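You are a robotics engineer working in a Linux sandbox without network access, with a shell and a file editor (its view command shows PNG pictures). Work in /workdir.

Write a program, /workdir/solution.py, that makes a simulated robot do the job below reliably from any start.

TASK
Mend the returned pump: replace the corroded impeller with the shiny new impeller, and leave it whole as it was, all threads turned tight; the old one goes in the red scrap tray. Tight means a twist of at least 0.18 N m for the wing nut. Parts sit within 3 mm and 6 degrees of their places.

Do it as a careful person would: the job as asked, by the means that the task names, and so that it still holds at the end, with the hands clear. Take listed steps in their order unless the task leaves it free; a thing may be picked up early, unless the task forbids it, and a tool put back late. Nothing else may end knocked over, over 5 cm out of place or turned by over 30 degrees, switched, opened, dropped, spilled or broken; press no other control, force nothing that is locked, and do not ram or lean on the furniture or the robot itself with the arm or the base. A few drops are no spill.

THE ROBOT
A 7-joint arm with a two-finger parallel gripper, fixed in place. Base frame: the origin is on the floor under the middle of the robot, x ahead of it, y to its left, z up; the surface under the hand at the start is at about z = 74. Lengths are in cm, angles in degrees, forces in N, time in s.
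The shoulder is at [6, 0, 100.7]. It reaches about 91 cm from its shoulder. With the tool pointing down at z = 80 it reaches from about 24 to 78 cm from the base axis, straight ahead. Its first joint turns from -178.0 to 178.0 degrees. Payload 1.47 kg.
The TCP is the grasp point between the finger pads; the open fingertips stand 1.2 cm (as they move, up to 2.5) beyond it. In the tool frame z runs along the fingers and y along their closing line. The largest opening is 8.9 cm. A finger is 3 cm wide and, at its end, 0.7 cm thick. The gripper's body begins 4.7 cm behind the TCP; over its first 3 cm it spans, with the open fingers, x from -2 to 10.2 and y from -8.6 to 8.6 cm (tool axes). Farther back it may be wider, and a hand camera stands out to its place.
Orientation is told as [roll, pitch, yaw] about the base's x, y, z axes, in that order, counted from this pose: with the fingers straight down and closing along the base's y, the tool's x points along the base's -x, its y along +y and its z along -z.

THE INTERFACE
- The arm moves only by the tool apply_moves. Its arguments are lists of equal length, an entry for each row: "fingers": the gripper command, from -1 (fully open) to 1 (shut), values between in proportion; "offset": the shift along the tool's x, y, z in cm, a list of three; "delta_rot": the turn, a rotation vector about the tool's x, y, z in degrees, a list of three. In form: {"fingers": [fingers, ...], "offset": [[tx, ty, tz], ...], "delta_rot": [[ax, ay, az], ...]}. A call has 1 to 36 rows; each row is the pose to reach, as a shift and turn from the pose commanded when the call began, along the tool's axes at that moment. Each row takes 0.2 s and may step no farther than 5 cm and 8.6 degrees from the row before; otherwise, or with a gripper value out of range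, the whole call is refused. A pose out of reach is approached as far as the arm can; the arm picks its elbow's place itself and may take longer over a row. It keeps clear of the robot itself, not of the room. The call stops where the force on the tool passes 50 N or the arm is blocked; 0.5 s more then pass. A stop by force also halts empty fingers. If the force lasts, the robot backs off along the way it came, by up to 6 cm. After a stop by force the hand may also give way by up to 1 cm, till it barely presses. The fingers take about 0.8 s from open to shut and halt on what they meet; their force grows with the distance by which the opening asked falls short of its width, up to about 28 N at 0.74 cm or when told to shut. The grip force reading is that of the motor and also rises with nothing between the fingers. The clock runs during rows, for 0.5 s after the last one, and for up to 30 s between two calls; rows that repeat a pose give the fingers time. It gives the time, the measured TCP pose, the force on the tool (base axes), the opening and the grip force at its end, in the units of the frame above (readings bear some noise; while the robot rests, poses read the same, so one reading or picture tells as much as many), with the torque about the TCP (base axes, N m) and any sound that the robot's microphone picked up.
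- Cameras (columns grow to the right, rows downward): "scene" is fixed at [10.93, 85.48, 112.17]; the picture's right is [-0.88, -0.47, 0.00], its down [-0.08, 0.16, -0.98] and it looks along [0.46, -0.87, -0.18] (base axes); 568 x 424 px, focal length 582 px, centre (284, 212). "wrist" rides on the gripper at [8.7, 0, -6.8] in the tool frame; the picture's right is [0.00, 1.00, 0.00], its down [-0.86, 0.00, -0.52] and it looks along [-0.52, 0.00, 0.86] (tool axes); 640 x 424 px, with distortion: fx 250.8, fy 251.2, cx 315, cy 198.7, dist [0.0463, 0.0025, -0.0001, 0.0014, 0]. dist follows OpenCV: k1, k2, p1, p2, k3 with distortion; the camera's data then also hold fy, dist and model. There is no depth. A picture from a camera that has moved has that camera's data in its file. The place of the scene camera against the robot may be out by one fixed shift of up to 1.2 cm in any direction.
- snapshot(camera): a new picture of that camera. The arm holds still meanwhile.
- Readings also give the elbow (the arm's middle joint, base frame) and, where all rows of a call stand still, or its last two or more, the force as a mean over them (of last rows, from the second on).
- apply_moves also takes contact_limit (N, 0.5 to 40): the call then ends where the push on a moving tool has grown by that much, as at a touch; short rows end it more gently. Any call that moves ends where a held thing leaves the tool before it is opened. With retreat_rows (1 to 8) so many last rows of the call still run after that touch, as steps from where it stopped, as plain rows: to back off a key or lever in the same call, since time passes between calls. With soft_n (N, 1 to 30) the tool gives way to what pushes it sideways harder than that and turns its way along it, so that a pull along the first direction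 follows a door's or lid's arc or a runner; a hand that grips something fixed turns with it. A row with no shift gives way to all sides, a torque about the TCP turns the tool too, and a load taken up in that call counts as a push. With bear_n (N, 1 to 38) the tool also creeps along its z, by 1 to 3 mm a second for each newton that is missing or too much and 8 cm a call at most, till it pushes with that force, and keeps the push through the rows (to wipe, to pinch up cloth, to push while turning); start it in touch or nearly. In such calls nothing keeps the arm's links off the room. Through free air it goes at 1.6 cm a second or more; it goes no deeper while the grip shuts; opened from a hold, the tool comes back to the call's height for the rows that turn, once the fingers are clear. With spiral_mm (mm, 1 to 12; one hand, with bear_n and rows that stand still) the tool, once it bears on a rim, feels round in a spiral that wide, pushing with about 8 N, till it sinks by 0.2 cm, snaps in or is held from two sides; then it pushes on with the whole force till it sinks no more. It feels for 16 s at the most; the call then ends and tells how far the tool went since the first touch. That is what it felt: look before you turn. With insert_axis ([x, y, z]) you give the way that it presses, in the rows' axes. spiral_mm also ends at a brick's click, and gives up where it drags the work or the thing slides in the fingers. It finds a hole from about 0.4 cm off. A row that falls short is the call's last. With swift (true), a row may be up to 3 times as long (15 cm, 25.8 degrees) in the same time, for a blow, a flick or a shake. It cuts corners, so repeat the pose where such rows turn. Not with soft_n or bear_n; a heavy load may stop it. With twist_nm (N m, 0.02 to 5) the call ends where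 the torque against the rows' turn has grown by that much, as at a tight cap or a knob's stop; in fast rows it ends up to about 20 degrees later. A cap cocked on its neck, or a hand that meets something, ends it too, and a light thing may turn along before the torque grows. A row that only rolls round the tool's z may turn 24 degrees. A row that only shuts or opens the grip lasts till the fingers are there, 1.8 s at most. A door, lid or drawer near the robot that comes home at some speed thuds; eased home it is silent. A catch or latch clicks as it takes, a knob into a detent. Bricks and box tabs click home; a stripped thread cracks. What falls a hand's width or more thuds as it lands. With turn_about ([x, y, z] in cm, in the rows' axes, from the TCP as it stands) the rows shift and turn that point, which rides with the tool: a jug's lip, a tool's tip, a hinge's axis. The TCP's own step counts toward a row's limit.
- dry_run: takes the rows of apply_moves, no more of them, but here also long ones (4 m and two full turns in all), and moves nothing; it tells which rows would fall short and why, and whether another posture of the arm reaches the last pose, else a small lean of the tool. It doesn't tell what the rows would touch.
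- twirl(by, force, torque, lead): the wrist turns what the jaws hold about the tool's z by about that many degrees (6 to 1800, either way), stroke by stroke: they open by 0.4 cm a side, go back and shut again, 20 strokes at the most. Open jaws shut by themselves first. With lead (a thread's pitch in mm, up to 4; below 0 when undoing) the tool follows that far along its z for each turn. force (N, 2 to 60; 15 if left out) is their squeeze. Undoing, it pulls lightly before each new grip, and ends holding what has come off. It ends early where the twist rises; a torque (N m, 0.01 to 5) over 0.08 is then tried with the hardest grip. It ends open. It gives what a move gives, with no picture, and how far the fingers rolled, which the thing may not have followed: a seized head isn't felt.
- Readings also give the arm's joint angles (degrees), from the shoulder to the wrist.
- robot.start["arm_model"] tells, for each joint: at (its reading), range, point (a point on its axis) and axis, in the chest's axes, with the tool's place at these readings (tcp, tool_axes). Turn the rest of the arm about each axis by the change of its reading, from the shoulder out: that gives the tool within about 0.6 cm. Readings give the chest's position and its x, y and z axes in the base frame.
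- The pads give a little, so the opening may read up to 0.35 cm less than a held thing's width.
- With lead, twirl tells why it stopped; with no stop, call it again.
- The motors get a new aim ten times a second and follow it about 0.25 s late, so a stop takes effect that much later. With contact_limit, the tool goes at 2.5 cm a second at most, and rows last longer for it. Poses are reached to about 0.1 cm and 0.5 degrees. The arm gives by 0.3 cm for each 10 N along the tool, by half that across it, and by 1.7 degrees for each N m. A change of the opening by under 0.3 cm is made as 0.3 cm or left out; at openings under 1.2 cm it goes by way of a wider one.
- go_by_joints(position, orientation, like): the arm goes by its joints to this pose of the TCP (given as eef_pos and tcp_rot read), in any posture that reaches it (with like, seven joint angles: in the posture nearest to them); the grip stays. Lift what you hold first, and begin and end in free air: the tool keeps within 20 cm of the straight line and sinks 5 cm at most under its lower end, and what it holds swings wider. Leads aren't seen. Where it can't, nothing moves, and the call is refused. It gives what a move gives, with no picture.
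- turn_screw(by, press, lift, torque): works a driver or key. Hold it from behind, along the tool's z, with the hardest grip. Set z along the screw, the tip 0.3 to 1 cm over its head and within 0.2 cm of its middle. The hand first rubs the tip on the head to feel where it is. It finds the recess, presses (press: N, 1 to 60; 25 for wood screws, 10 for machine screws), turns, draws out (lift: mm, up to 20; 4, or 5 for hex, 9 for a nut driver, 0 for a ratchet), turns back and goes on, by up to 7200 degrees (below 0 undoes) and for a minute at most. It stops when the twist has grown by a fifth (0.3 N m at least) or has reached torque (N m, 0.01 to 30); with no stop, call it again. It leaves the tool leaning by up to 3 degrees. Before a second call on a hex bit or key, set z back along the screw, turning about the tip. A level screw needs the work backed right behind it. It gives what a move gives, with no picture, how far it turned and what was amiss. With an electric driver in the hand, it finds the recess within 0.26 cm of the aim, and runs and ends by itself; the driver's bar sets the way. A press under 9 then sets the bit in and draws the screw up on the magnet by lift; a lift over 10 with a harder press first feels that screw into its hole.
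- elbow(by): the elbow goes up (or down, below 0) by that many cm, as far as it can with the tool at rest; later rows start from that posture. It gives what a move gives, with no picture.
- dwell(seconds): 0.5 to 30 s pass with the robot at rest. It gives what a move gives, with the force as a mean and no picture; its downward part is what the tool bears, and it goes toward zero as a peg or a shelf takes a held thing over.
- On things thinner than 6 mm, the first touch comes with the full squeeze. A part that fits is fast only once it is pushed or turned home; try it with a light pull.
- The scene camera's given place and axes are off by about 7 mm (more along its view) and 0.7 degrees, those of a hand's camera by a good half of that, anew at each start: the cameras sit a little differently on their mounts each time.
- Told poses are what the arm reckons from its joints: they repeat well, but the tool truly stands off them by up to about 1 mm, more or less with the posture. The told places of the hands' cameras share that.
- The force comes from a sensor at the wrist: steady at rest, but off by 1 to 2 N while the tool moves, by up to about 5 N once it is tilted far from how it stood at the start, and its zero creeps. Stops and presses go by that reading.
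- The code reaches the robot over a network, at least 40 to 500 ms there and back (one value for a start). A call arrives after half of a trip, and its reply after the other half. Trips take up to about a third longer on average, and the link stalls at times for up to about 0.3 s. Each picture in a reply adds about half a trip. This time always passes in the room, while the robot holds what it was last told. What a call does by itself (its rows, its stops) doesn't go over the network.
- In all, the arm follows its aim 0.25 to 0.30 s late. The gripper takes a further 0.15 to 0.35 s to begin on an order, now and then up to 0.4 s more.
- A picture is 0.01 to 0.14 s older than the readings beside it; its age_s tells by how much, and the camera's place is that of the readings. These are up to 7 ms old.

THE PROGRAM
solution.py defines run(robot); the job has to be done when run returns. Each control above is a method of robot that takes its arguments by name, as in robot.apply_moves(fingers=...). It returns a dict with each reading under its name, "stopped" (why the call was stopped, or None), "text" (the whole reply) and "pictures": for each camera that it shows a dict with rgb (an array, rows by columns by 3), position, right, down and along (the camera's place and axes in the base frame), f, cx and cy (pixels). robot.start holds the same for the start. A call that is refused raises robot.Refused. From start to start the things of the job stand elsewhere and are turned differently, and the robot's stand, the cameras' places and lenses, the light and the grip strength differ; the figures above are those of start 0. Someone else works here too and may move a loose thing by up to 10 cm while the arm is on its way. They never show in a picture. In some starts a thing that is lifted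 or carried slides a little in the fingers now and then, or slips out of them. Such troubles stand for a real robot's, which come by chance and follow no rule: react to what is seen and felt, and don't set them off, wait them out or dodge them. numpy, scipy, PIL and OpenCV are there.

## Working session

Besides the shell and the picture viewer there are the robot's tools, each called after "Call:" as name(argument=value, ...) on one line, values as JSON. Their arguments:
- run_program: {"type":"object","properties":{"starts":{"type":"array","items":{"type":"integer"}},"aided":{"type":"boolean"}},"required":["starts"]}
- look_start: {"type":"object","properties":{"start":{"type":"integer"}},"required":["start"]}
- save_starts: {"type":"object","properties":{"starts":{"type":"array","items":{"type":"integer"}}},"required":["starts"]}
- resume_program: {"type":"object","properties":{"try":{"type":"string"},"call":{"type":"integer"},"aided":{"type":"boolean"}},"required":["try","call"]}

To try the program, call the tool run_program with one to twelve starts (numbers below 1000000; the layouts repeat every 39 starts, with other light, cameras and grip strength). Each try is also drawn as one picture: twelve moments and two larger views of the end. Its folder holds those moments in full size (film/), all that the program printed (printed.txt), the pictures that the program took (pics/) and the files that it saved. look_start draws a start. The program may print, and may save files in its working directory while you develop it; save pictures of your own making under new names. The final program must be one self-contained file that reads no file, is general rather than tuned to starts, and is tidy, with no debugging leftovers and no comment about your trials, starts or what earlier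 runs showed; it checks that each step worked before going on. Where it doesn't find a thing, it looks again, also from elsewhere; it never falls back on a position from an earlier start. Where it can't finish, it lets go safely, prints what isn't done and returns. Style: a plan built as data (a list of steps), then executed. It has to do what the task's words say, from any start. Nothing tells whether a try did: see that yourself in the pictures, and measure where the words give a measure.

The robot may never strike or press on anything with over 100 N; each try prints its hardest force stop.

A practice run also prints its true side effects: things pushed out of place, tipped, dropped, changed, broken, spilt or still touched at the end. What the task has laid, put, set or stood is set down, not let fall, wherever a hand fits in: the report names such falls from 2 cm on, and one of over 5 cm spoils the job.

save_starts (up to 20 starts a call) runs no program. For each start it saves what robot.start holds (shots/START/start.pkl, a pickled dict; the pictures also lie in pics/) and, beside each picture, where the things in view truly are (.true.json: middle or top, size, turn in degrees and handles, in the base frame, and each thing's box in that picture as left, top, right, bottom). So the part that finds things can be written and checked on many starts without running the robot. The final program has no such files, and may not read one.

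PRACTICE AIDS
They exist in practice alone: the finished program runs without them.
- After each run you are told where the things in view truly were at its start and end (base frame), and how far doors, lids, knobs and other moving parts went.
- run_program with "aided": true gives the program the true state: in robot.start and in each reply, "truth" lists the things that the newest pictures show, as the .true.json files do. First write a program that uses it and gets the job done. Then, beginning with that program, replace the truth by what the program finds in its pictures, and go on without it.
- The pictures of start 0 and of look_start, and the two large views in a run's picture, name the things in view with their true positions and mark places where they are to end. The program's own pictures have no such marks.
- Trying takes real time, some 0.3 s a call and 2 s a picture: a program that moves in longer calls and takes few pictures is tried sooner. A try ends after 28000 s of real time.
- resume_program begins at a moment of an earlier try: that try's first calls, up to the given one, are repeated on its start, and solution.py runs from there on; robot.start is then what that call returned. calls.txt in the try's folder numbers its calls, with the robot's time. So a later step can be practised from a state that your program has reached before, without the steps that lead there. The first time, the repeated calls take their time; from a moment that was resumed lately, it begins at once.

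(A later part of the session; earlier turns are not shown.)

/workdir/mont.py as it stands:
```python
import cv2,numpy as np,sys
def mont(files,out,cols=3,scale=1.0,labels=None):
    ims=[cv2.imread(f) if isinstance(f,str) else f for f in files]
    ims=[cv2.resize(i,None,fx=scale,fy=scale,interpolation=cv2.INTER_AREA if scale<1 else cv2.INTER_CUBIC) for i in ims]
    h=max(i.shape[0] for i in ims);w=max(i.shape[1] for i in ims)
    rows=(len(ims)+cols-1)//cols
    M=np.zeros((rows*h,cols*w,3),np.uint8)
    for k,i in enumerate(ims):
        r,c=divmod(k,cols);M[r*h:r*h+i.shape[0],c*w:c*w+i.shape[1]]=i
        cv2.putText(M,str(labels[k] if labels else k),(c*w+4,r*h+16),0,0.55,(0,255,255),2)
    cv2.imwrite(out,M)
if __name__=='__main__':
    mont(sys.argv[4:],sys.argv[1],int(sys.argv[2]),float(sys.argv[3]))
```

View /workdir/v/a.png

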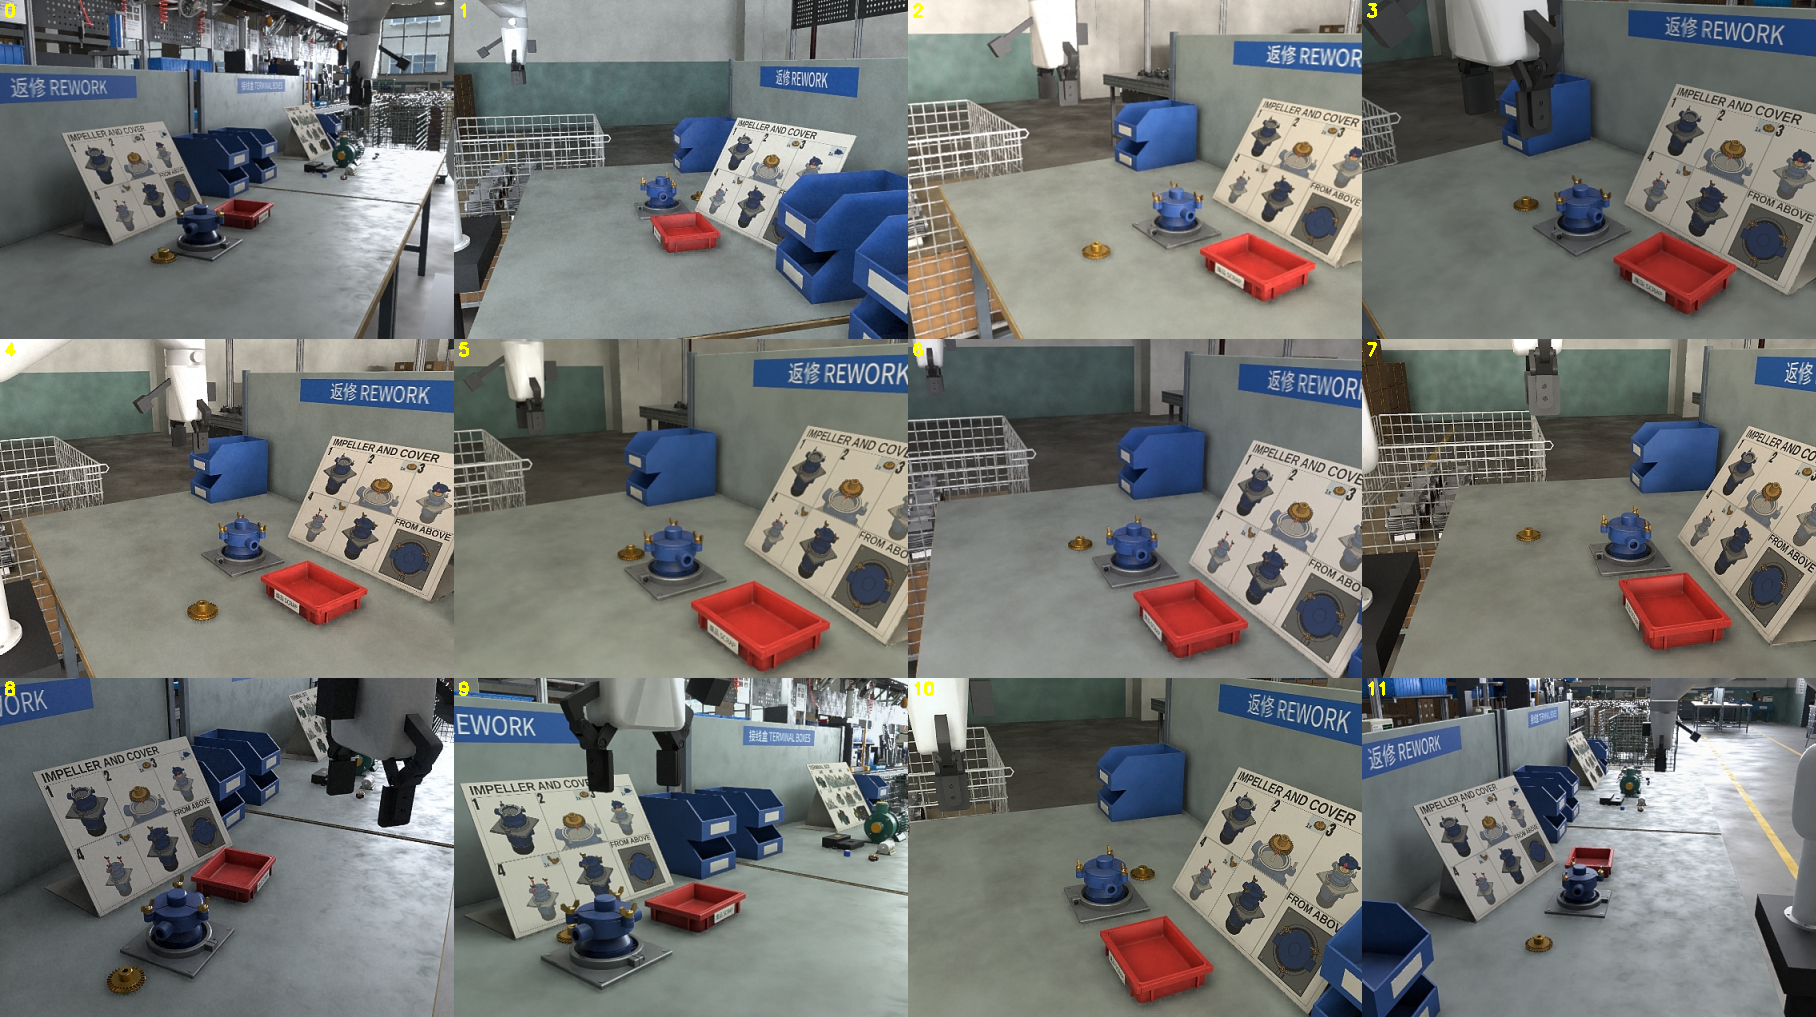

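View /workdir/v/b.png

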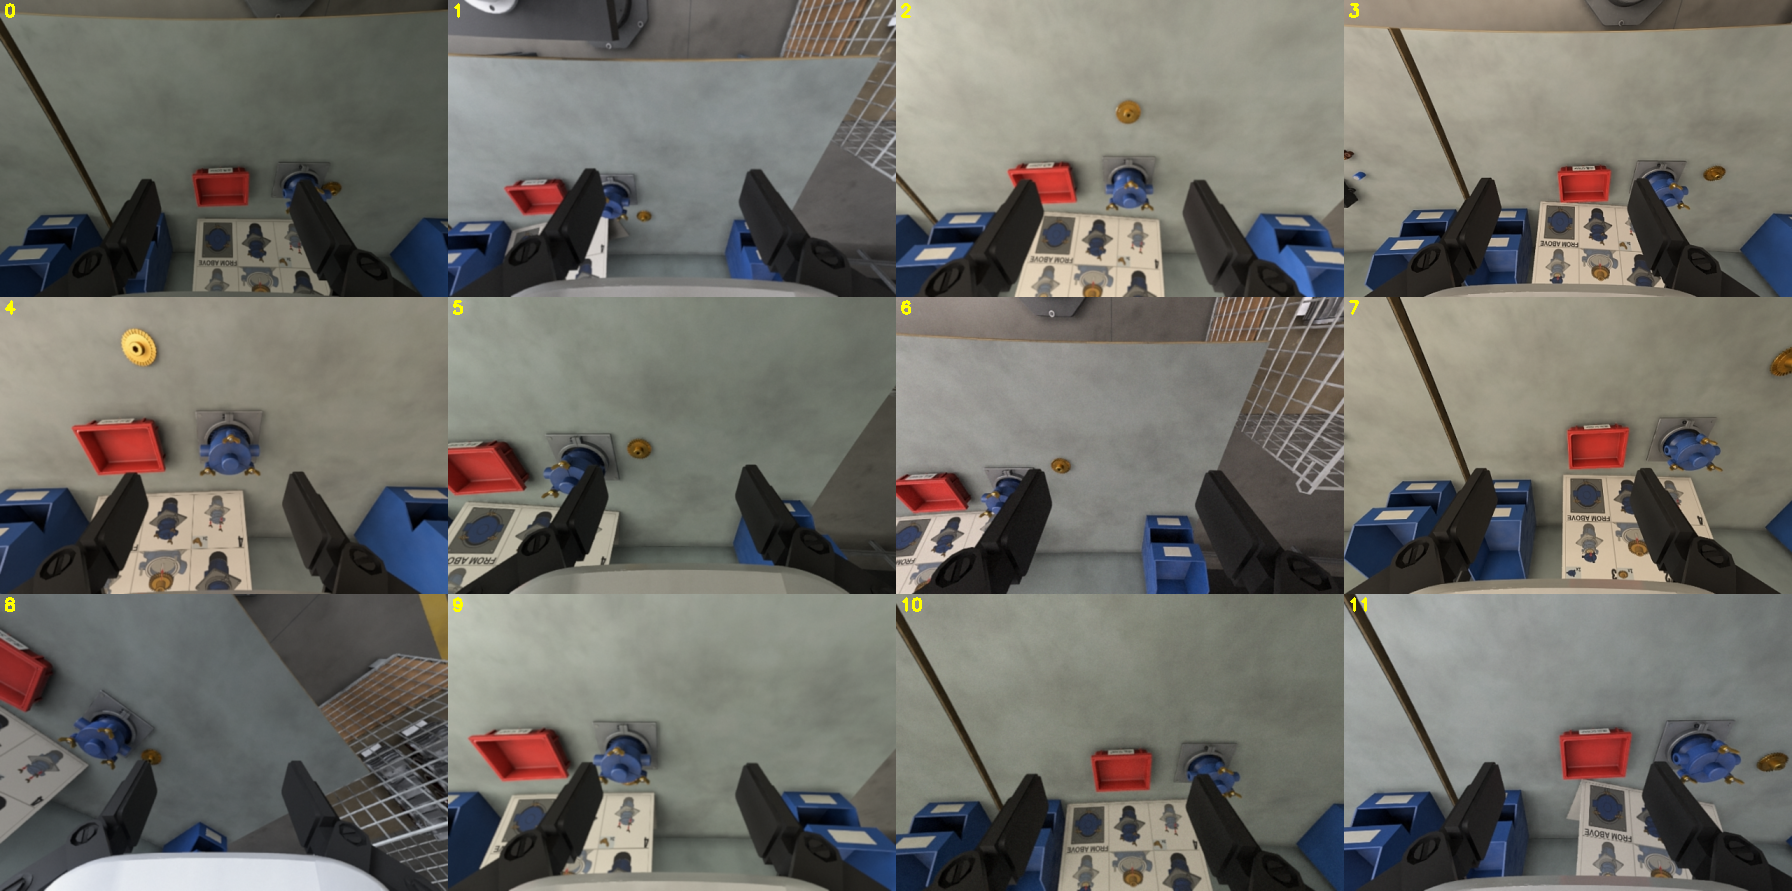

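```bash
cd /workdir; cat > base.py <<'E'
import numpy as np, cv2, os, pickle
from scipy.spatial.transform import Rotation as Rot
R0=np.diag([-1.,1.,-1.])
def rpy(r,p,y): return Rot.from_euler('xyz',[r,p,y],degrees=True).as_matrix()@R0
class Arm:
    def __init__(s,robot):
        s.r=robot; s.last=robot.start
        s.p=np.array(s.last['eef_pos'],float); s.R=rpy(*s.last['tcp_rot']); s.g=-1.0
        s.n=0
    def sync(s):
        s.p=np.array(s.last['eef_pos'],float); s.R=rpy(*s.last['tcp_rot'])
    def show(s,tag=''):
        l=s.last
        print(tag,'t',l['time_s'],l['eef_pos'],l['tcp_rot'],'F',l['contact_force'],'T',l['wrist_torque'],'gap',l['finger_gap'],l['grasp_force'],'stop',l['stopped'],'J',l['joint angles'],list(l.get('pictures',{})))
        extra=[x for x in l['text'].split('\n') if x.split(':')[0] not in ('time_s','eef_pos','tcp_rot','contact_force','wrist_torque','finger_gap','grasp_force','joint angles','elbow','chest position','chest axes')]
        if extra: print('    ',extra)
    def move(s,p=None,R=None,g=None,step=4.0,rstep=8.0,hold=0,tag='',**kw):
        p=s.p if p is None else np.array(p,float); R=s.R if R is None else R
        if g is not None: s.g=g
        d=s.R.T@(p-s.p); rv=Rot.from_matrix(s.R.T@R).as_rotvec(degrees=True)
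        n=max(1,int(np.ceil(np.linalg.norm(d)/step)),int(np.ceil(np.linalg.norm(rv)/rstep)))
        fr=[(i+1)/n for i in range(n)]+[1]*hold
        assert len(fr)<=36,len(fr)
        s.last=s.r.apply_moves(fingers=[s.g]*len(fr),offset=[(d*f).tolist() for f in fr],delta_rot=[(rv*f).tolist() for f in fr],**kw)
        s.p,s.R=p,R
        s.show(tag)
        if s.last['stopped']: s.sync()
        return s.last
    def snap(s,name,cam='wrist'):
        r=s.r.snapshot(camera=cam); P=r['pictures'][cam]
        pickle.dump({'P':P,'eef':r.get('eef_pos'),'rot':r.get('tcp_rot'),'truth':r.get('truth'),'gap':r.get('finger_gap')},open(f'{name}.pkl','wb'))
        cv2.imwrite(f'{name}.png',P['rgb'][...,::-1])
        return r
E
cat > body.py <<'E'
def run(robot):
    print(os.getcwd(),os.path.exists('/workdir/base.py'))
    a=Arm(robot)
    T={t['name']:t for t in robot.start['truth']}
    print(robot.start['truth'])
    c=np.array(T['impeller cover']['centre']); imp=np.array(T['shiny new impeller']['centre'])
    a.move([c[0]-5,c[1],100],rpy(0,0,0)); r=a.snap('e0'); print(r.keys(), r['text'])
    a.move([c[0]-1,c[1],90],rpy(0,0,0)); a.snap('e1')
    a.move([c[0]+0,c[1],87.5],rpy(0,0,0)); a.snap('e2')
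    a.move([c[0]+3,c[1],92],rpy(0,0,0)); a.snap('e3')
    a.move([c[0]-2,c[1],92],rpy(0,31,0)); a.snap('e4')
    a.move([c[0]-3,c[1],89],rpy(0,31,0)); a.snap('e5')
    a.move([c[0]-3,c[1],95],rpy(0,0,0));
    a.move([c[0]+9,c[1]+3,98],rpy(0,-25,0)); a.snap('e6')
    a.move([c[0]+9,c[1]-8,98],rpy(0,-25,0)); a.snap('e7')
    a.move([c[0]+9,c[1]-19,98],rpy(0,-25,0)); a.snap('e8')
    a.move([c[0]+8,c[1]-12,90],rpy(0,-25,0)); a.snap('e9')
    a.move([c[0]+8,c[1]-12,96],rpy(0,-25,0));
    a.move([imp[0],imp[1],96],rpy(0,0,0))
    a.move([imp[0],imp[1],80],rpy(0,0,0)); a.snap('e10')
    a.move([imp[0]+3,imp[1],80],rpy(0,0,0)); a.snap('e11')
    a.move([imp[0]-4,imp[1],79],rpy(0,31,0)); a.snap('e12')
    a.move([imp[0],imp[1],96],rpy(0,0,0))
    a.move([c[0]-10,c[1],96],rpy(0,0,0))
    a.move([c[0]-10,c[1],82],rpy(0,-45,0)); a.snap('e13')
E
cat base.py body.py > solution.py
```

```text
(no output)
```

Call:
run_program(starts=[4], aided=true)

```text
start 4: the program ran to its end; ended at 28 s after 33 calls; force stops 0; side effects: none; picture: runs/004_start4/film.png
truly, at the start (base frame, cm): shiny new impeller middle [42.4, -11.7, 75.1], turned -130.0 degrees; impeller cover middle [61.2, 5.0, 82.8], turned -90.0 degrees; wing nut middle [64.7, 0.4, 83.1], turned -90.0 degrees; wing nut middle [64.7, 9.6, 83.1], turned -90.0 degrees; wing nut middle [56.7, 5.0, 83.1], turned -90.0 degrees; scrap top [63.0, -19.0, 74.4], turned -87.0 degrees; red scrap tray middle [63.0, -19.0, 76.0], turned -87.0 degrees
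truly, at the end (base frame, cm): shiny new impeller middle [42.4, -11.7, 75.1], turned -130.0 degrees; impeller cover middle [61.2, 5.0, 82.8], turned -90.0 degrees; wing nut middle [64.7, 0.4, 83.1], turned -90.0 degrees; wing nut middle [64.7, 9.6, 83.1], turned -90.0 degrees; wing nut middle [56.7, 5.0, 83.1], turned -90.0 degrees; scrap top [63.0, -19.0, 74.4], turned -87.0 degrees; red scrap tray middle [63.0, -19.0, 76.0], turned -87.0 degrees; leaflet middle [90.2, -11.0, 87.3], turned -88.0 degrees
-0.02, 0.03, -0.01] gap 8.88 0.0 stop None J [118.5, -39.8, -106.1, 99.7, -52.6, 49.6, -151.5] []
     ["joints allow a turn about the tool's z of: [350.0, -30.0]"]
 t 13.5 [70.22, -13.8, 98.05] [-0.1, -25.1, 0.2] F [0.2, 0.0, 0.0] T [0.03, 0.02, 0.01] gap 8.88 0.1 stop None J [110.2, -45.2, -104.8, 95.3, -52.2, 51.4, -163.6] []
     ["joints allow a turn about the tool's z of: [360.0, -10.0]"]
 t 15.1 [69.16, -6.96, 89.96] [-0.3, -25.1, 0.1] F [0.2, 0.1, 0.0] T [-0.01, 0.03, 0.0] gap 8.88 0.0 stop None J [116.3, -44.1, -112.8, 105.8, -60.1, 40.3, -149.9] []
     ["joints allow a turn about the tool's z of: [360.0, -30.0]"]
 t 16.2 [69.18, -7.01, 96.01] [-0.2, -25.1, 0.1] F [0.2, -0.2, 0.2] T [0.02, 0.03, 0.01] gap 8.88 0.0 stop None J [112.9, -41.4, -105.6, 102.7, -54.2, 47.1, -154.1] []
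     ["joints allow a turn about the tool's z of: [360.0, -20.0]"]
 t 18.3 [42.38, -11.71, 95.97] [-0.2, -0.4, -0.1] F [0.0, 0.0, 0.4] T [0.0, 0.02, 0.0] gap 8.88 0.0 stop None J [58.0, -43.5, -62.6, 132.5, -39.5, 74.7, -164.5] []
     ["joints allow a turn about the tool's z of: [360.0, -30.0]"]
 t 19.7 [42.34, -11.63, 79.97] [-0.1, 0.0, -0.1] F [-0.2, 0.4, 0.2] T [-0.03, -0.03, 0.0] gap 8.88 0.1 stop None J [74.3, -37.7, -94.0, 142.8, -54.0, 49.1, -158.6] []
     ["joints allow a turn about the tool's z of: [360.0, -20.0]"]
 t 20.7 [45.45, -11.64, 79.97] [-0.1, -0.1, -0.2] F [-0.1, -0.1, 0.2] T [0.03, -0.02, 0.01] gap 8.88 0.1 stop None J [83.1, -38.8, -99.5, 136.8, -53.6, 50.2, -158.0] []
     ["joints allow a turn about the tool's z of: [360.0, -20.0]"]
 t 22.3 [38.43, -11.68, 79.02] [-0.2, 31.0, -0.3] F [0.6, -0.2, 0.3] T [0.02, 0.06, -0.02] gap 8.88 0.2 stop None J [101.0, -42.5, -110.7, 123.9, -41.3, 81.6, -161.8] []
     ["joints allow a turn about the tool's z of: [360.0, -20.0]"]
 t 24.2 [42.41, -11.71, 96.09] [-0.2, -0.1, 0.0] F [0.4, 0.1, 0.1] T [-0.02, 0.06, 0.0] gap 8.88 0.1 stop None J [59.8, -45.3, -63.3, 131.9, -41.0, 76.5, -163.2] []
     ["joints allow a turn about the tool's z of: [360.0, -30.0]"]
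 t 25.9 [51.25, 5.0, 96.02] [-0.3, 0.1, -0.2] F [0.2, -0.5, 0.3] T [0.07, 0.02, 0.0] gap 8.88 0.0 stop None J [96.7, -25.2, -81.3, 119.2, -27.4, 67.6, -152.2] []
     ["joints allow a turn about the tool's z of: [340.0, -40.0]"]
 t 28.2 [51.17, 5.03, 82.03] [0.2, -45.0, 0.0] F [-0.5, -0.8, 0.0] T [0.07, -0.04, 0.08] gap 8.88 0.0 stop None J [96.5, -37.5, -97.8, 149.2, -135.1, 33.6, -69.6] []
     ["joints allow a turn about the tool's z of: [300.0, -150.0]"]
```

```bash
cd /workdir/runs/004_start4; ls -R . | head -80; head -c 3500 printed.txt; cat calls.txt | head
```

```text
.:
calls.txt
e0.pkl
e0.png
e1.pkl
e1.png
e10.pkl
e10.png
e11.pkl
e11.png
e12.pkl
e12.png
e13.pkl
e13.png
e2.pkl
e2.png
e3.pkl
e3.png
e4.pkl
e4.png
e5.pkl
e5.png
e6.pkl
e6.png
e7.pkl
e7.png
e8.pkl
e8.png
e9.pkl
e9.png
film
film.png
pics
printed.txt
solution.py

./film:
00_0s.png
01_0s.png
02_6s.png
03_6s.png
04_12s.png
05_12s.png
06_18s.png
07_18s.png
08_24s.png
09_24s.png
10_28s.png
11_28s.png

./pics:
000_scene.json
000_scene.png
000_wrist.json
000_wrist.png
002_wrist.json
002_wrist.png
004_wrist.json
004_wrist.png
006_wrist.json
006_wrist.png
008_wrist.json
008_wrist.png
011_wrist.json
011_wrist.png
013_wrist.json
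013_wrist.png
016_wrist.json
016_wrist.png
019_wrist.json
019_wrist.png
021_wrist.json
021_wrist.png
023_wrist.json
023_wrist.png
028_wrist.json
028_wrist.png
030_wrist.json
030_wrist.png
032_wrist.json
/workdir/runs/004_start4 True
[{'name': 'shiny new impeller', 'centre': [42.4, -11.7, 75.1], 'size': [5.9, 5.9, 2.2], 'yaw': -130.0, 'tilt': 0, 'foot_top_z': [74.0, 76.2]}, {'name': 'impeller cover', 'centre': [61.2, 5.0, 82.8], 'size': [10.8, 10.5, 2.5], 'yaw': -90.0, 'tilt': 0, 'foot_top_z': [81.6, 84.1]}, {'name': 'wing nut', 'centre': [64.7, 0.4, 83.1], 'size': [3.2, 1.4, 1.8], 'yaw': -90.0, 'tilt': 0, 'foot_top_z': [82.2, 84.0]}, {'name': 'wing nut', 'centre': [64.7, 9.6, 83.1], 'size': [3.2, 1.4, 1.8], 'yaw': -90.0, 'tilt': 0, 'foot_top_z': [82.2, 84.0]}, {'name': 'wing nut', 'centre': [56.7, 5.0, 83.1], 'size': [3.2, 1.4, 1.8], 'yaw': -90.0, 'tilt': 0, 'foot_top_z': [82.2, 84.0]}, {'name': 'scrap', 'top': [63.0, -19.0, 74.4], 'size': [14.2, 11.2], 'yaw': -87.0}, {'name': 'red scrap tray', 'centre': [63.0, -19.0, 76.0], 'size': [15.0, 12.0, 4.0], 'yaw': -87.0, 'tilt': 0, 'foot_top_z': [74.0, 78.0]}]
 t 1.2 [56.21, 4.99, 100.01] [-0.1, 0.1, 0.0] F [0.2, 0.1, 0.4] T [-0.03, 0.03, 0.0] gap 8.88 0.1 stop None J [114.2, -32.9, -91.5, 102.8, -33.7, 78.7, -150.0] []
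     ["joints allow a turn about the tool's z of: [340.0, -40.0]"]
dict_keys(['stopped', 'text', 'taken', 'truth', 'pictures']) taken
 t 2.6 [60.25, 5.09, 90.01] [0.0, 0.1, 0.0] F [0.4, 0.1, 0.2] T [-0.01, 0.05, 0.0] gap 8.88 0.0 stop None J [127.2, -42.5, -106.4, 102.5, -43.6, 69.8, -146.3] []
     ["joints allow a turn about the tool's z of: [340.0, -40.0]"]
 t 3.6 [61.21, 5.06, 87.46] [0.0, 0.0, 0.0] F [0.2, 0.4, 0.3] T [-0.05, 0.03, 0.0] gap 8.88 0.0 stop None J [129.9, -45.4, -109.5, 101.6, -46.3, 68.1, -145.5] []
     ["joints allow a turn about the tool's z of: [340.0, -40.0]"]
 t 4.8 [64.19, 5.04, 91.98] [0.0, 0.0, 0.0] F [0.4, 0.0, 0.1] T [-0.01, 0.05, 0.0] gap 8.88 0.1 stop None J [135.2, -46.4, -109.5, 90.0, -44.7, 76.0, -148.6] []
     ["joints allow a turn about the tool's z of: [340.0, -30.0]"]
 t 6.3 [59.28, 5.01, 92.0] [-0.1, 30.7, -0.3] F [0.2, 0.0, 0.6] T [-0.01, -0.01, 0.0] gap 8.88 0.0 stop None J [155.8, -59.0, -118.3, 56.8, -36.2, 114.7, -153.9] []
     ["joints allow a turn about the tool's z of: [340.0, -20.0]"]
 t 7.5 [58.17, 5.01, 88.93] [0.1, 31.0, -0.1] F [0.3, -0.3, 0.5] T [0.02, 0.01, -0.01] gap 8.88 0.2 stop None J [152.1, -58.1, -119.3, 65.6, -34.9, 108.7, -153.1] []
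     ["joints allow a turn about the tool's z of: [340.0, -30.0]"]
 t 9.1 [58.16, 5.05, 94.93] [-0.3, 0.0, 0.0] F [-0.2, 0.2, -0.3] T [-0.03, 0.0, -0.01] gap 8.88 0.0 stop None J [120.9, -36.5, -99.7, 103.9, -38.0, 73.2, -148.4] []
     ["joints allow a turn about the tool's z of: [340.0, -40.0]"]
 t 10.6 [70.12, 8.01, 97.93] [-0.2, -24.9, 0.1] F [-0.5, 0.0, -0.2] T [0.0, -0.05, 0.01] gap 8.88 0.1 stop None J [132.1, -38.4, -108.8, 98.0, -54.9, 51.9, -139.8] []
     ["joints allow a turn about the tool's z of: [340.0, -40.0]"]
 t 12.1 [70.17, -2.99, 97.97] [-0.2, -25.1, 0.1] F [0.2, 0.1, -0.1] T [-0.02, 0.03, -0.01] gap 8.88 0.0 stop None J [118.5, -39.8, -106.1, 99.7, -52.6, 49.6, -151.5] []
     ["joints allow a turn about the tool's z of: [350.0, -30.0]"]
 t 13.5 [70.22, -13.8, 98.05] [-0.1, -25.1, 0.2] F [0.2, 0.0, 0.0] T [0.03, 0.02, 0.01] gap 8.88 0.1 stop None J [110.2, -45.2, -104.8, 95.3, -52.2, 51.4, -163.6] []
     ["joints allow a turn about the tool's z of: [360.0, -10.0]"]
 t 15.1 [69.16, -6.96, 89.96] [-0.3, -25.1, 0.1] F [0.2, 0.1, 0.0] T [-0.01, 0.03, 0.0] gap 8.88 0.0 stop None J [116.3, -44.1, -112.8, 105.8, -60.1, 40.3, -149.9] []
     ["joints allow a turn abou1 1.2 s apply_moves
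2 1.3 s snapshot
3 2.6 s apply_moves
4 2.7 s snapshot
5 3.6 s apply_moves
6 3.7 s snapshot
7 4.8 s apply_moves
8 4.9 s snapshot
9 6.3 s apply_moves
10 6.4 s snapshot
```

```bash
cd /workdir; R=runs/004_start4; python3 mont.py v/a.png 3 1 $R/e{0,1,2,3,4,5}.png; python3 mont.py v/b.png 3 1 $R/e{6,7,8,9,10,11,12,13}.png
```

```text
(no output)
```

View /workdir/v/a.png

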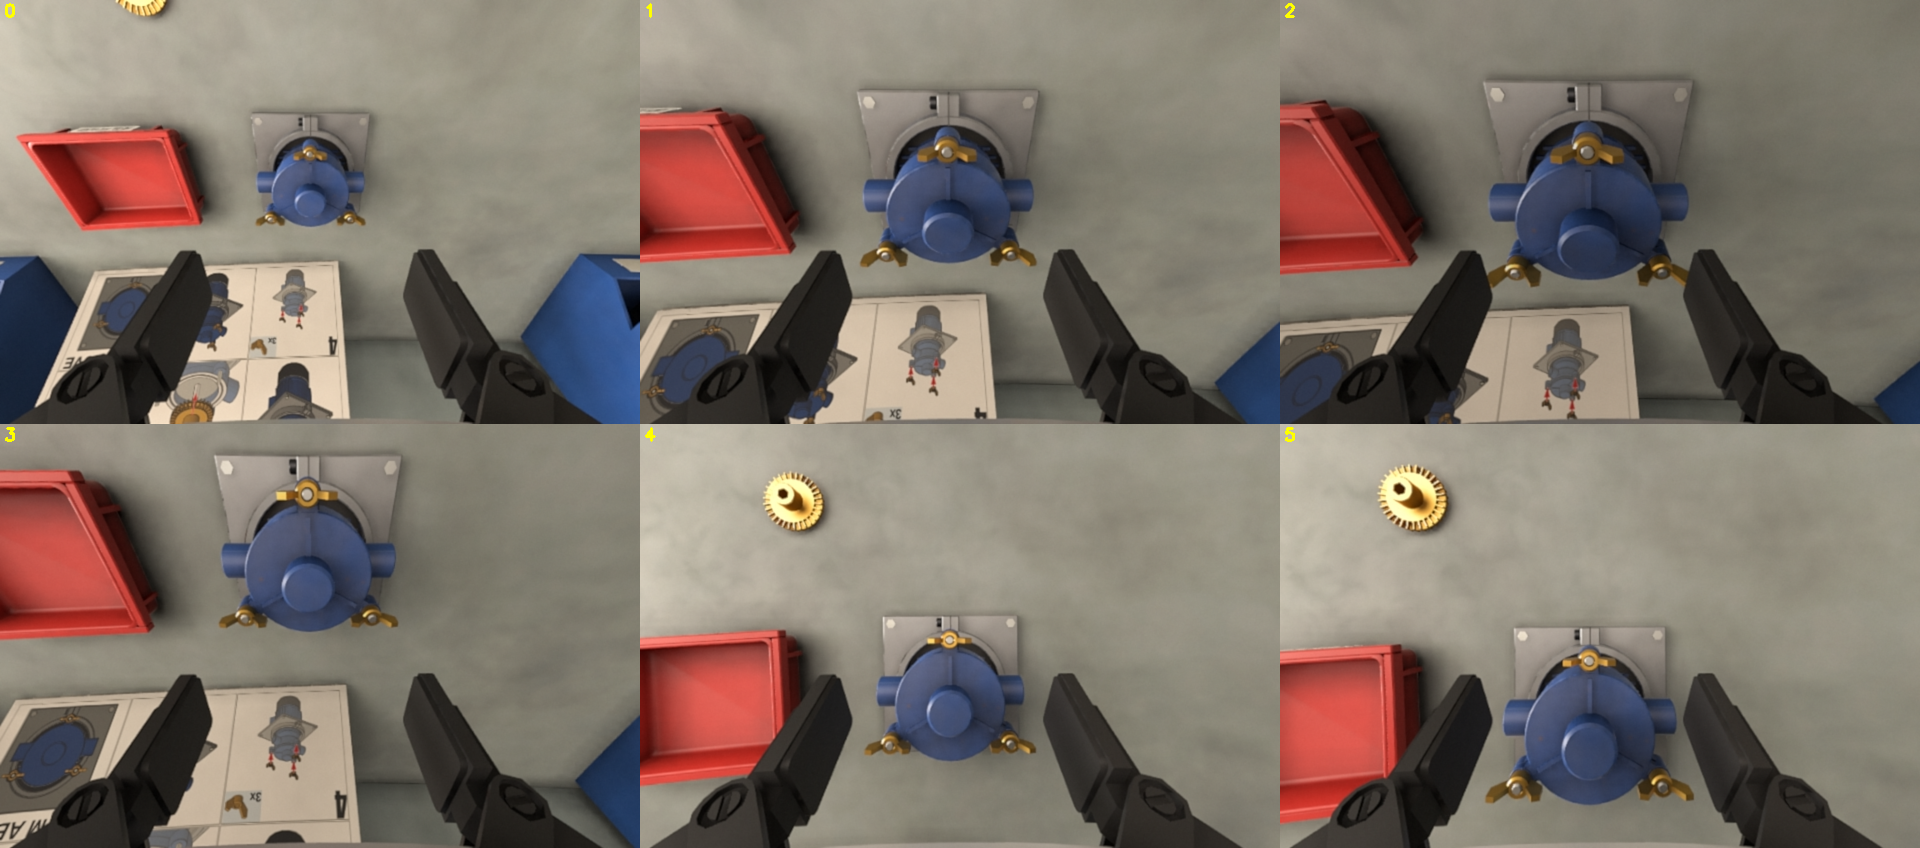

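View /workdir/v/b.png

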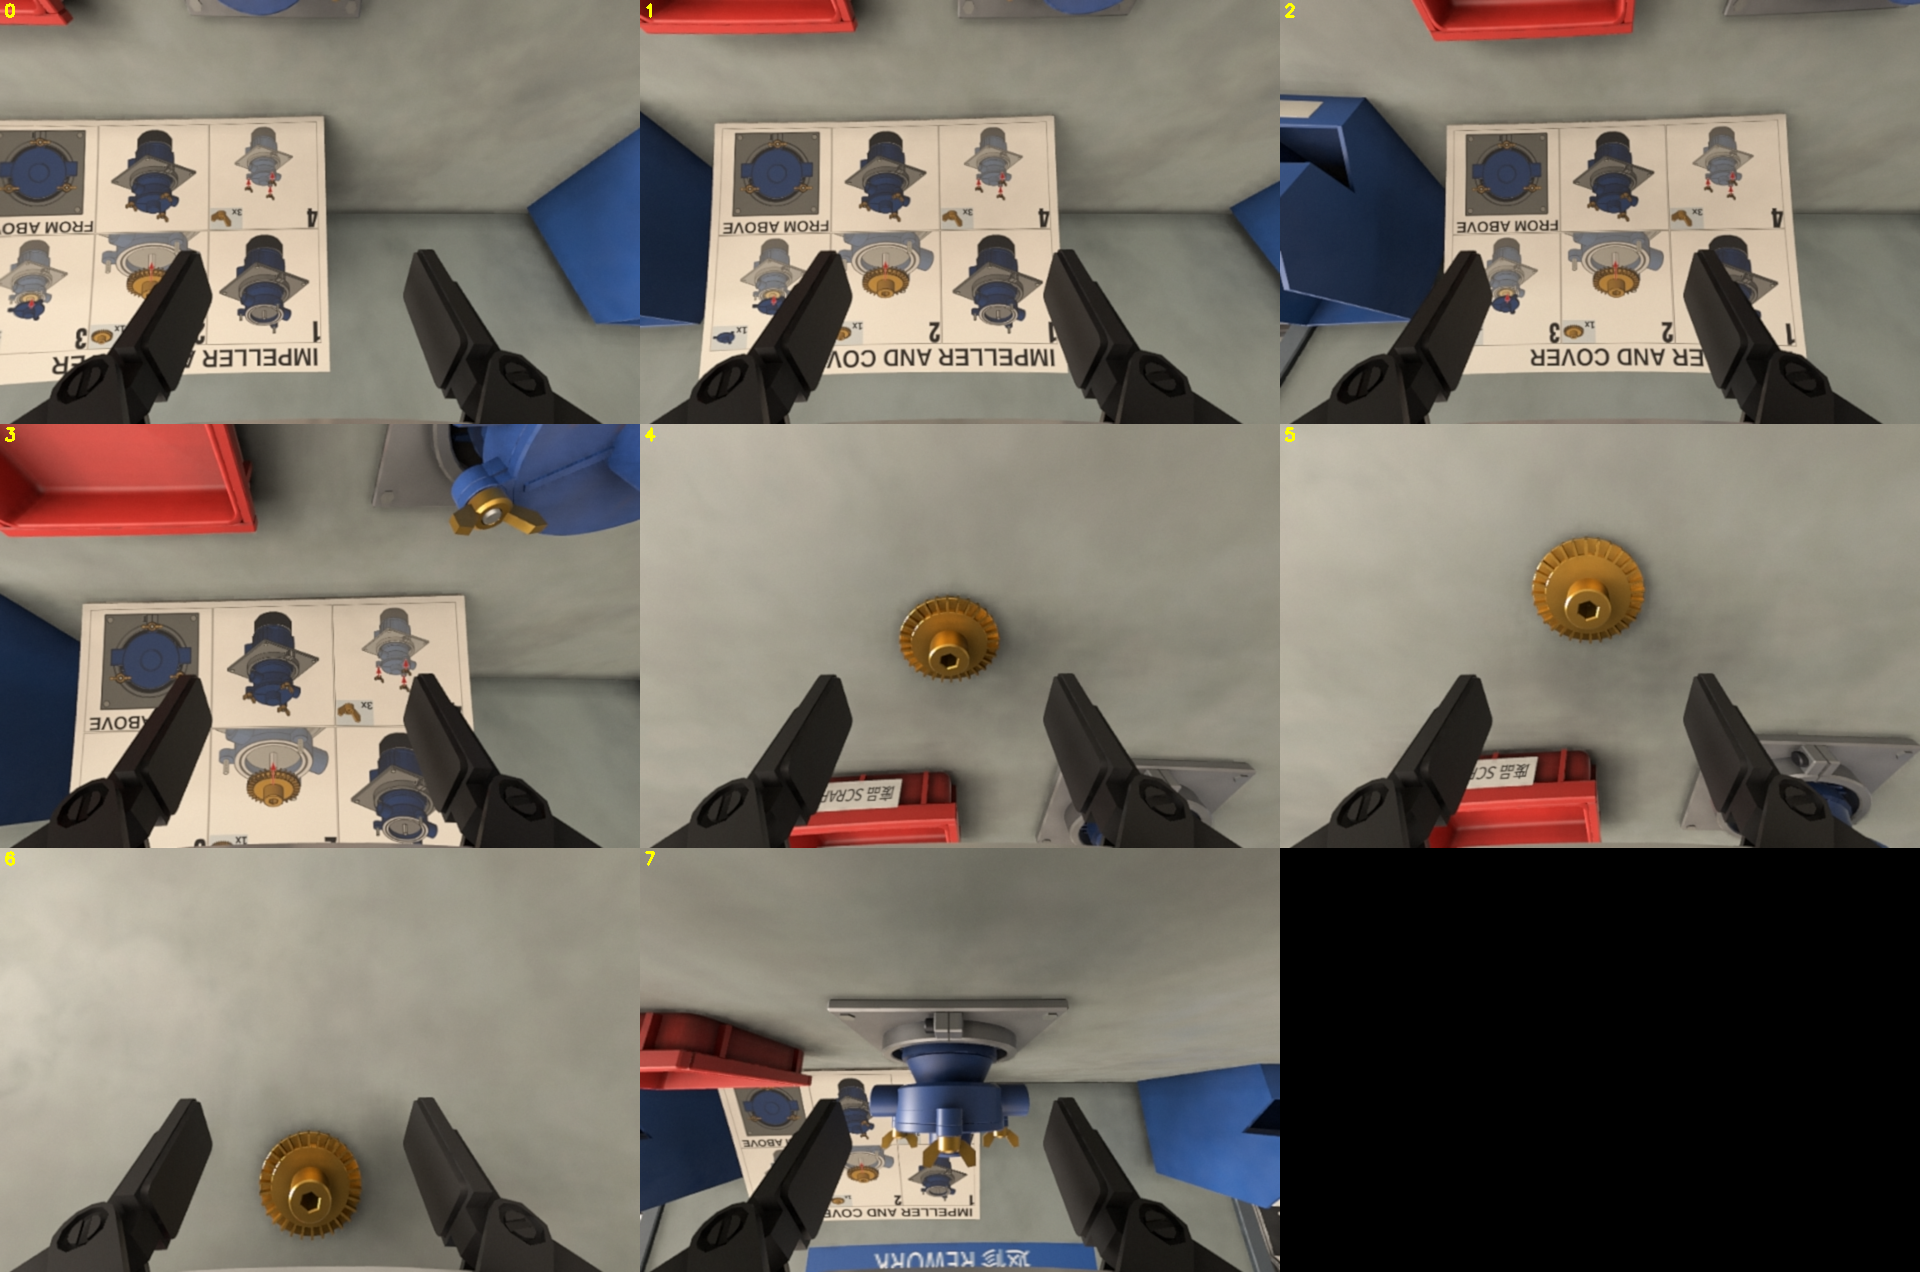

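```bash
cd /workdir; python3 -c "
import cv2,numpy as np
from mont import mont
R='runs/004_start4/'
def c(f,x,y,w,h,s,flip=False):
    i=cv2.resize(cv2.imread(R+f+'.png')[y:y+h,x:x+w],None,fx=s,fy=s,interpolation=cv2.INTER_CUBIC)
    return i[::-1,::-1].copy() if flip else i
mont([c('e13',220,200,180,130,5,True),c('e9',430,0,180,130,5),c('e9',190,290,180,130,5,True),c('e2',220,90,180,130,5)],'v/a.png',2)
"
```

```text
(no output)
```

View /workdir/v/a.png

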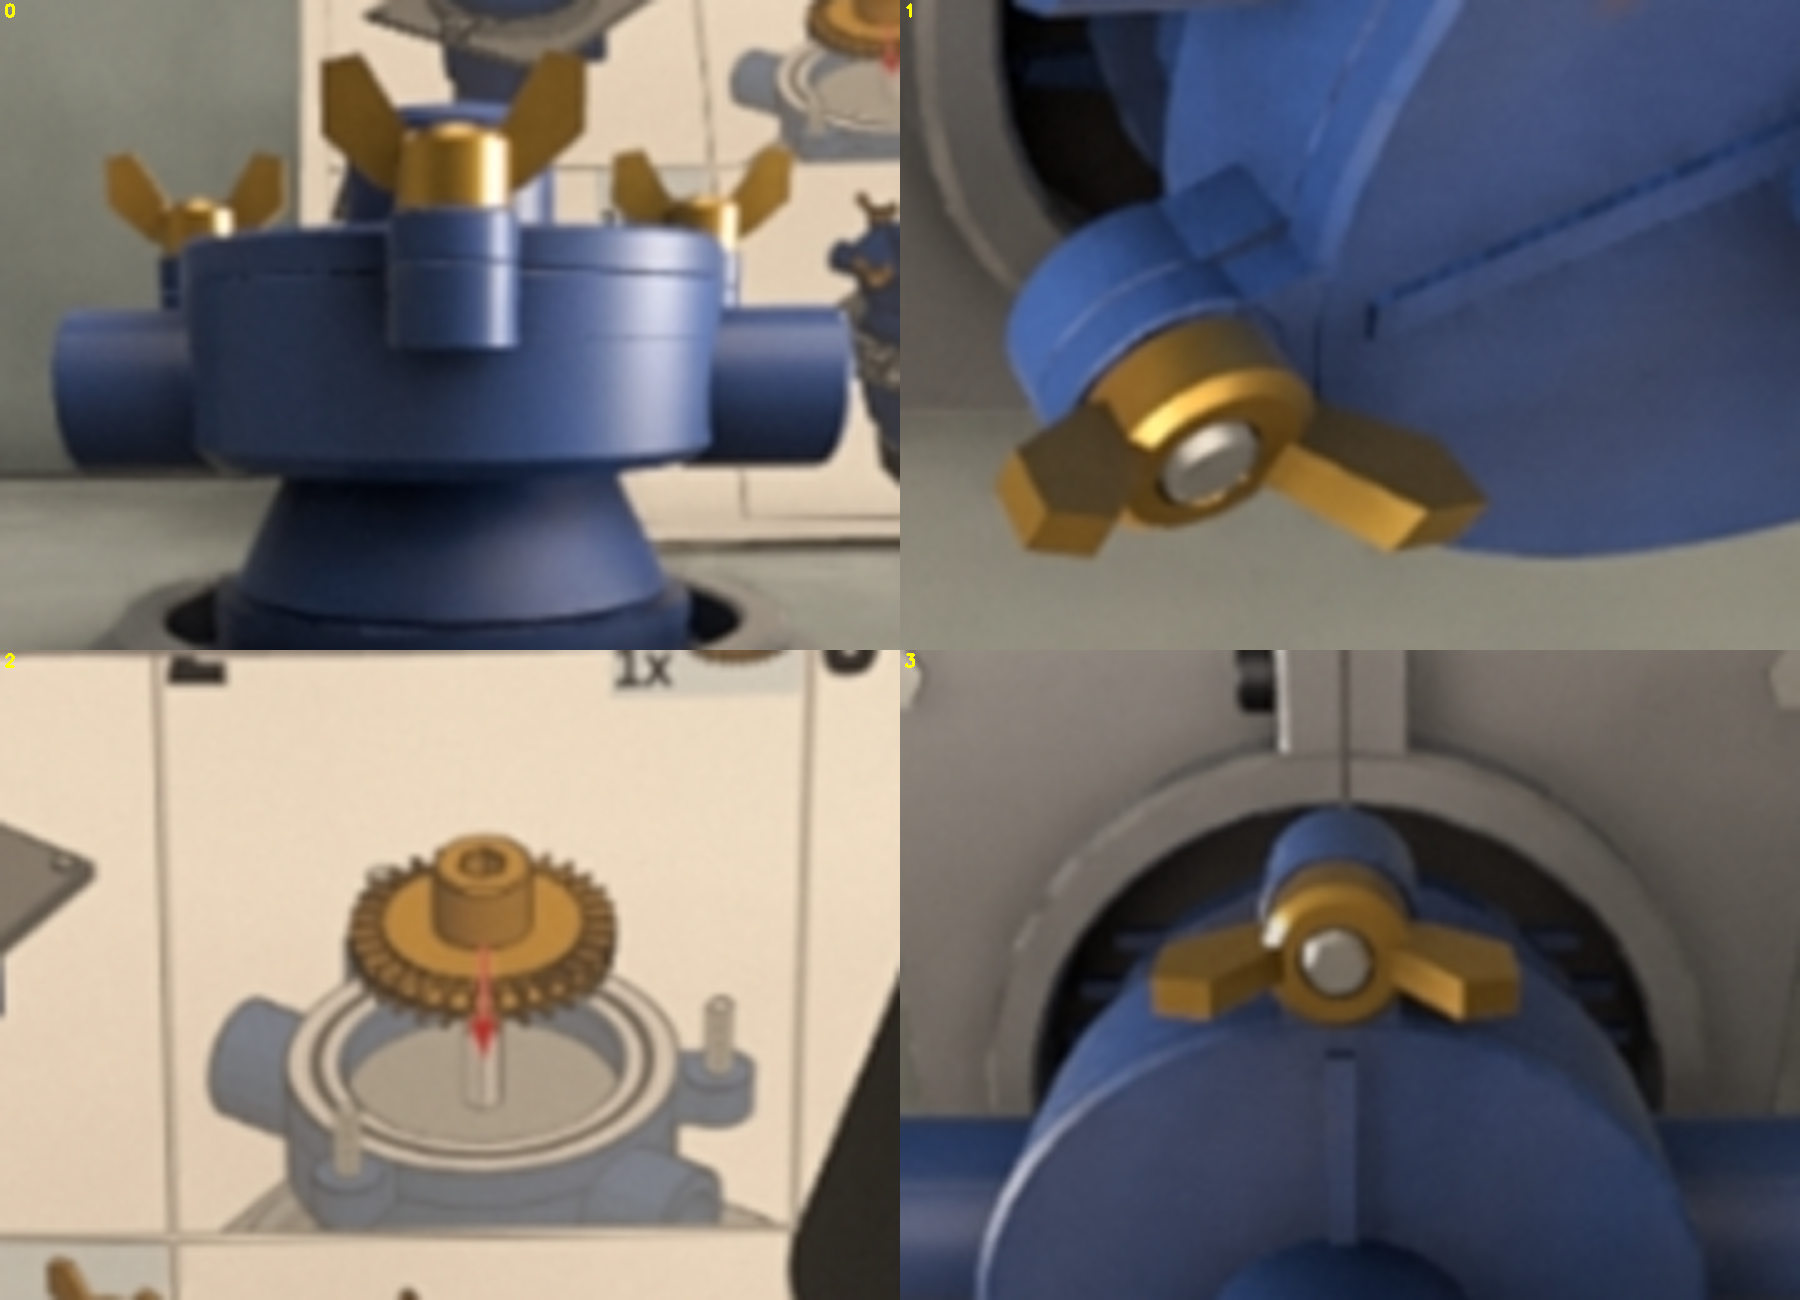

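```bash
cd /workdir; cat >> base.py <<'E'
def G(w): return float(np.clip(1-2*w/8.9,-1,1))
def roll(s,deg,dz=0,g=None,step=20,hold=0,tag='',**kw):
    if g is not None: s.g=g
    n=max(1,int(np.ceil(abs(deg)/(step if dz==0 or step<8 else 8))))
    fr=[(i+1)/n for i in range(n)]+[1]*hold
    s.last=s.r.apply_moves(fingers=[s.g]*len(fr),offset=[[0,0,dz*f] for f in fr],delta_rot=[[0,0,deg*f] for f in fr],**kw)
    s.p=s.p+s.R[:,2]*dz; s.R=s.R@Rot.from_rotvec([0,0,deg],degrees=True).as_matrix()
    s.show(tag)
    if s.last['stopped']: s.sync()
    return s.last
Arm.roll=roll
def grip(s,w,hold=2,tag='grip'):
    return s.move(g=G(w),hold=hold,tag=tag)
Arm.grip=grip
def tr(r,name):
    return [t for t in r['truth'] if name in t['name']]
E
cat > body.py <<'E'
def run(robot):
    a=Arm(robot)
    a.move([48,5,80],rpy(0,0,0))
    for w in [8.9,7,5,4,3,2,1.3,0.4,0]:
        a.grip(w); a.snap(f'f{w}')
        a.move([48,5,77.3])
        a.move([48,5,74.5],step=0.1,contact_limit=2,tag=f'touch{w}')
        a.last=robot.dwell(seconds=0.5); a.show('dwell')
        a.move([48,5,80],rpy(0,0,0))
    a.move([48,5,90]); a.grip(2.2)
    a.move([56.7,5,90]); a.roll(270)
    a.move(R=rpy(0,0,90))
    a.move([56.7,5,85.1]); a.snap('n0'); a.snap('s0','scene')
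    a.grip(0); r=a.snap('n1'); print(tr(r,'nut'))
    for i in range(9):
        a.roll(-20,step=4,hold=2,tag='undo'); r=a.snap(f'u{i}'); print([t for t in tr(r,'nut') if t['centre'][0]<60])
E
cat base.py body.py > solution.py
```

```text
(no output)
```

Call:
run_program(starts=[4], aided=true)

```text
start 4: the program ran to its end; ended at 103 s after 83 calls; force stops 0; side effects: rw nut is still touched; picture: runs/005_start4/film.png
truly, at the start (base frame, cm): shiny new impeller middle [42.4, -11.7, 75.1], turned -130.0 degrees; impeller cover middle [61.2, 5.0, 82.8], turned -90.0 degrees; wing nut middle [64.7, 0.4, 83.1], turned -90.0 degrees; wing nut middle [64.7, 9.6, 83.1], turned -90.0 degrees; wing nut middle [56.7, 5.0, 83.1], turned -90.0 degrees; scrap top [63.0, -19.0, 74.4], turned -87.0 degrees; red scrap tray middle [63.0, -19.0, 76.0], turned -87.0 degrees
truly, at the end (base frame, cm): shiny new impeller middle [42.4, -11.7, 75.1], turned -130.0 degrees; impeller cover middle [61.2, 5.0, 82.8], turned -90.0 degrees; wing nut middle [64.7, 0.4, 83.1], turned -90.0 degrees; wing nut middle [64.7, 9.6, 83.1], turned -90.0 degrees; wing nut middle [56.7, 5.0, 83.1], turned 72.0 degrees; scrap top [63.0, -19.0, 74.4], turned -87.0 degrees; red scrap tray middle [63.0, -19.0, 76.0], turned -87.0 degrees; leaflet middle [90.2, -11.0, 87.3], turned -88.0 degrees
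 83.1], 'size': [3.2, 1.4, 1.8], 'yaw': -49.0, 'tilt': 0, 'foot_top_z': [82.2, 84.0]}]
undo t 91.8 [56.74, 5.03, 85.08] [0.3, -0.2, 169.9] F [0.2, -0.2, 0.4] T [0.05, 0.08, 0.02] gap 1.41 27.8 stop None J [136.7, -25.6, -126.8, 115.7, -26.4, 51.7, 34.3] []
     ['mean force: [-0.05, -0.25, 0.41]', "joints allow a turn about the tool's z of: [150.0, -230.0]"]
[{'name': 'wing nut', 'centre': [56.7, 5.0, 83.1], 'size': [3.2, 1.4, 1.8], 'yaw': -29.0, 'tilt': 0, 'foot_top_z': [82.2, 84.0]}]
undo t 93.9 [56.73, 5.04, 85.08] [0.1, 0.0, -170.0] F [0.1, 0.2, 0.5] T [0.0, 0.03, 0.0] gap 1.41 28.2 stop None J [133.8, -27.1, -123.6, 115.8, -28.8, 52.1, 15.8] []
     ['mean force: [0.04, 0.41, 0.51]', "joints allow a turn about the tool's z of: [170.0, -210.0]"]
[{'name': 'wing nut', 'centre': [56.7, 5.0, 83.1], 'size': [3.2, 1.4, 1.8], 'yaw': -8.0, 'tilt': 0, 'foot_top_z': [82.2, 84.0]}]
undo t 96.1 [56.73, 5.05, 85.09] [0.1, 0.0, -149.9] F [0.0, -0.1, 0.7] T [0.0, 0.05, -0.02] gap 1.41 27.9 stop None J [130.4, -29.9, -119.2, 115.5, -32.8, 53.7, -1.6] []
     ['mean force: [-0.22, 0.04, 0.65]', "joints allow a turn about the tool's z of: [190.0, -190.0]"]
[{'name': 'wing nut', 'centre': [56.7, 5.0, 83.1], 'size': [3.2, 1.4, 1.8], 'yaw': 12.0, 'tilt': 0, 'foot_top_z': [82.2, 84.0]}]
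undo t 98.3 [56.72, 5.06, 85.1] [0.0, -0.1, -130.0] F [-0.1, 0.0, 0.6] T [0.03, 0.01, 0.0] gap 1.41 27.8 stop None J [128.1, -32.4, -116.0, 115.2, -36.0, 55.2, -19.4] []
     ['mean force: [-0.12, -0.01, 0.63]', "joints allow a turn about the tool's z of: [210.0, -170.0]"]
[{'name': 'wing nut', 'centre': [56.7, 5.0, 83.1], 'size': [3.2, 1.4, 1.8], 'yaw': 31.0, 'tilt': 0, 'foot_top_z': [82.2, 84.0]}]
undo t 100.5 [56.71, 5.06, 85.1] [0.0, -0.1, -109.8] F [0.4, 0.0, 0.2] T [0.0, 0.03, 0.0] gap 1.41 28.3 stop None J [126.1, -34.9, -113.1, 114.8, -39.1, 56.8, -37.6] []
     ['mean force: [0.2, -0.09, 0.36]', "joints allow a turn about the tool's z of: [230.0, -150.0]"]
[{'name': 'wing nut', 'centre': [56.7, 5.0, 83.1], 'size': [3.2, 1.4, 1.8], 'yaw': 52.0, 'tilt': 0, 'foot_top_z': [82.2, 84.0]}]
undo t 102.7 [56.7, 5.07, 85.11] [-0.1, -0.2, -89.9] F [0.1, -0.2, 0.3] T [0.05, 0.04, -0.03] gap 1.41 27.6 stop None J [124.1, -38.4, -109.7, 114.4, -43.1, 59.2, -55.0] []
     ['mean force: [-0.25, -0.17, 0.25]', "joints allow a turn about the tool's z of: [250.0, -130.0]"]
[{'name': 'wing nut', 'centre': [56.7, 5.0, 83.1], 'size': [3.2, 1.4, 1.8], 'yaw': 72.0, 'tilt': 0, 'foot_top_z': [82.2, 84.0]}]
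```

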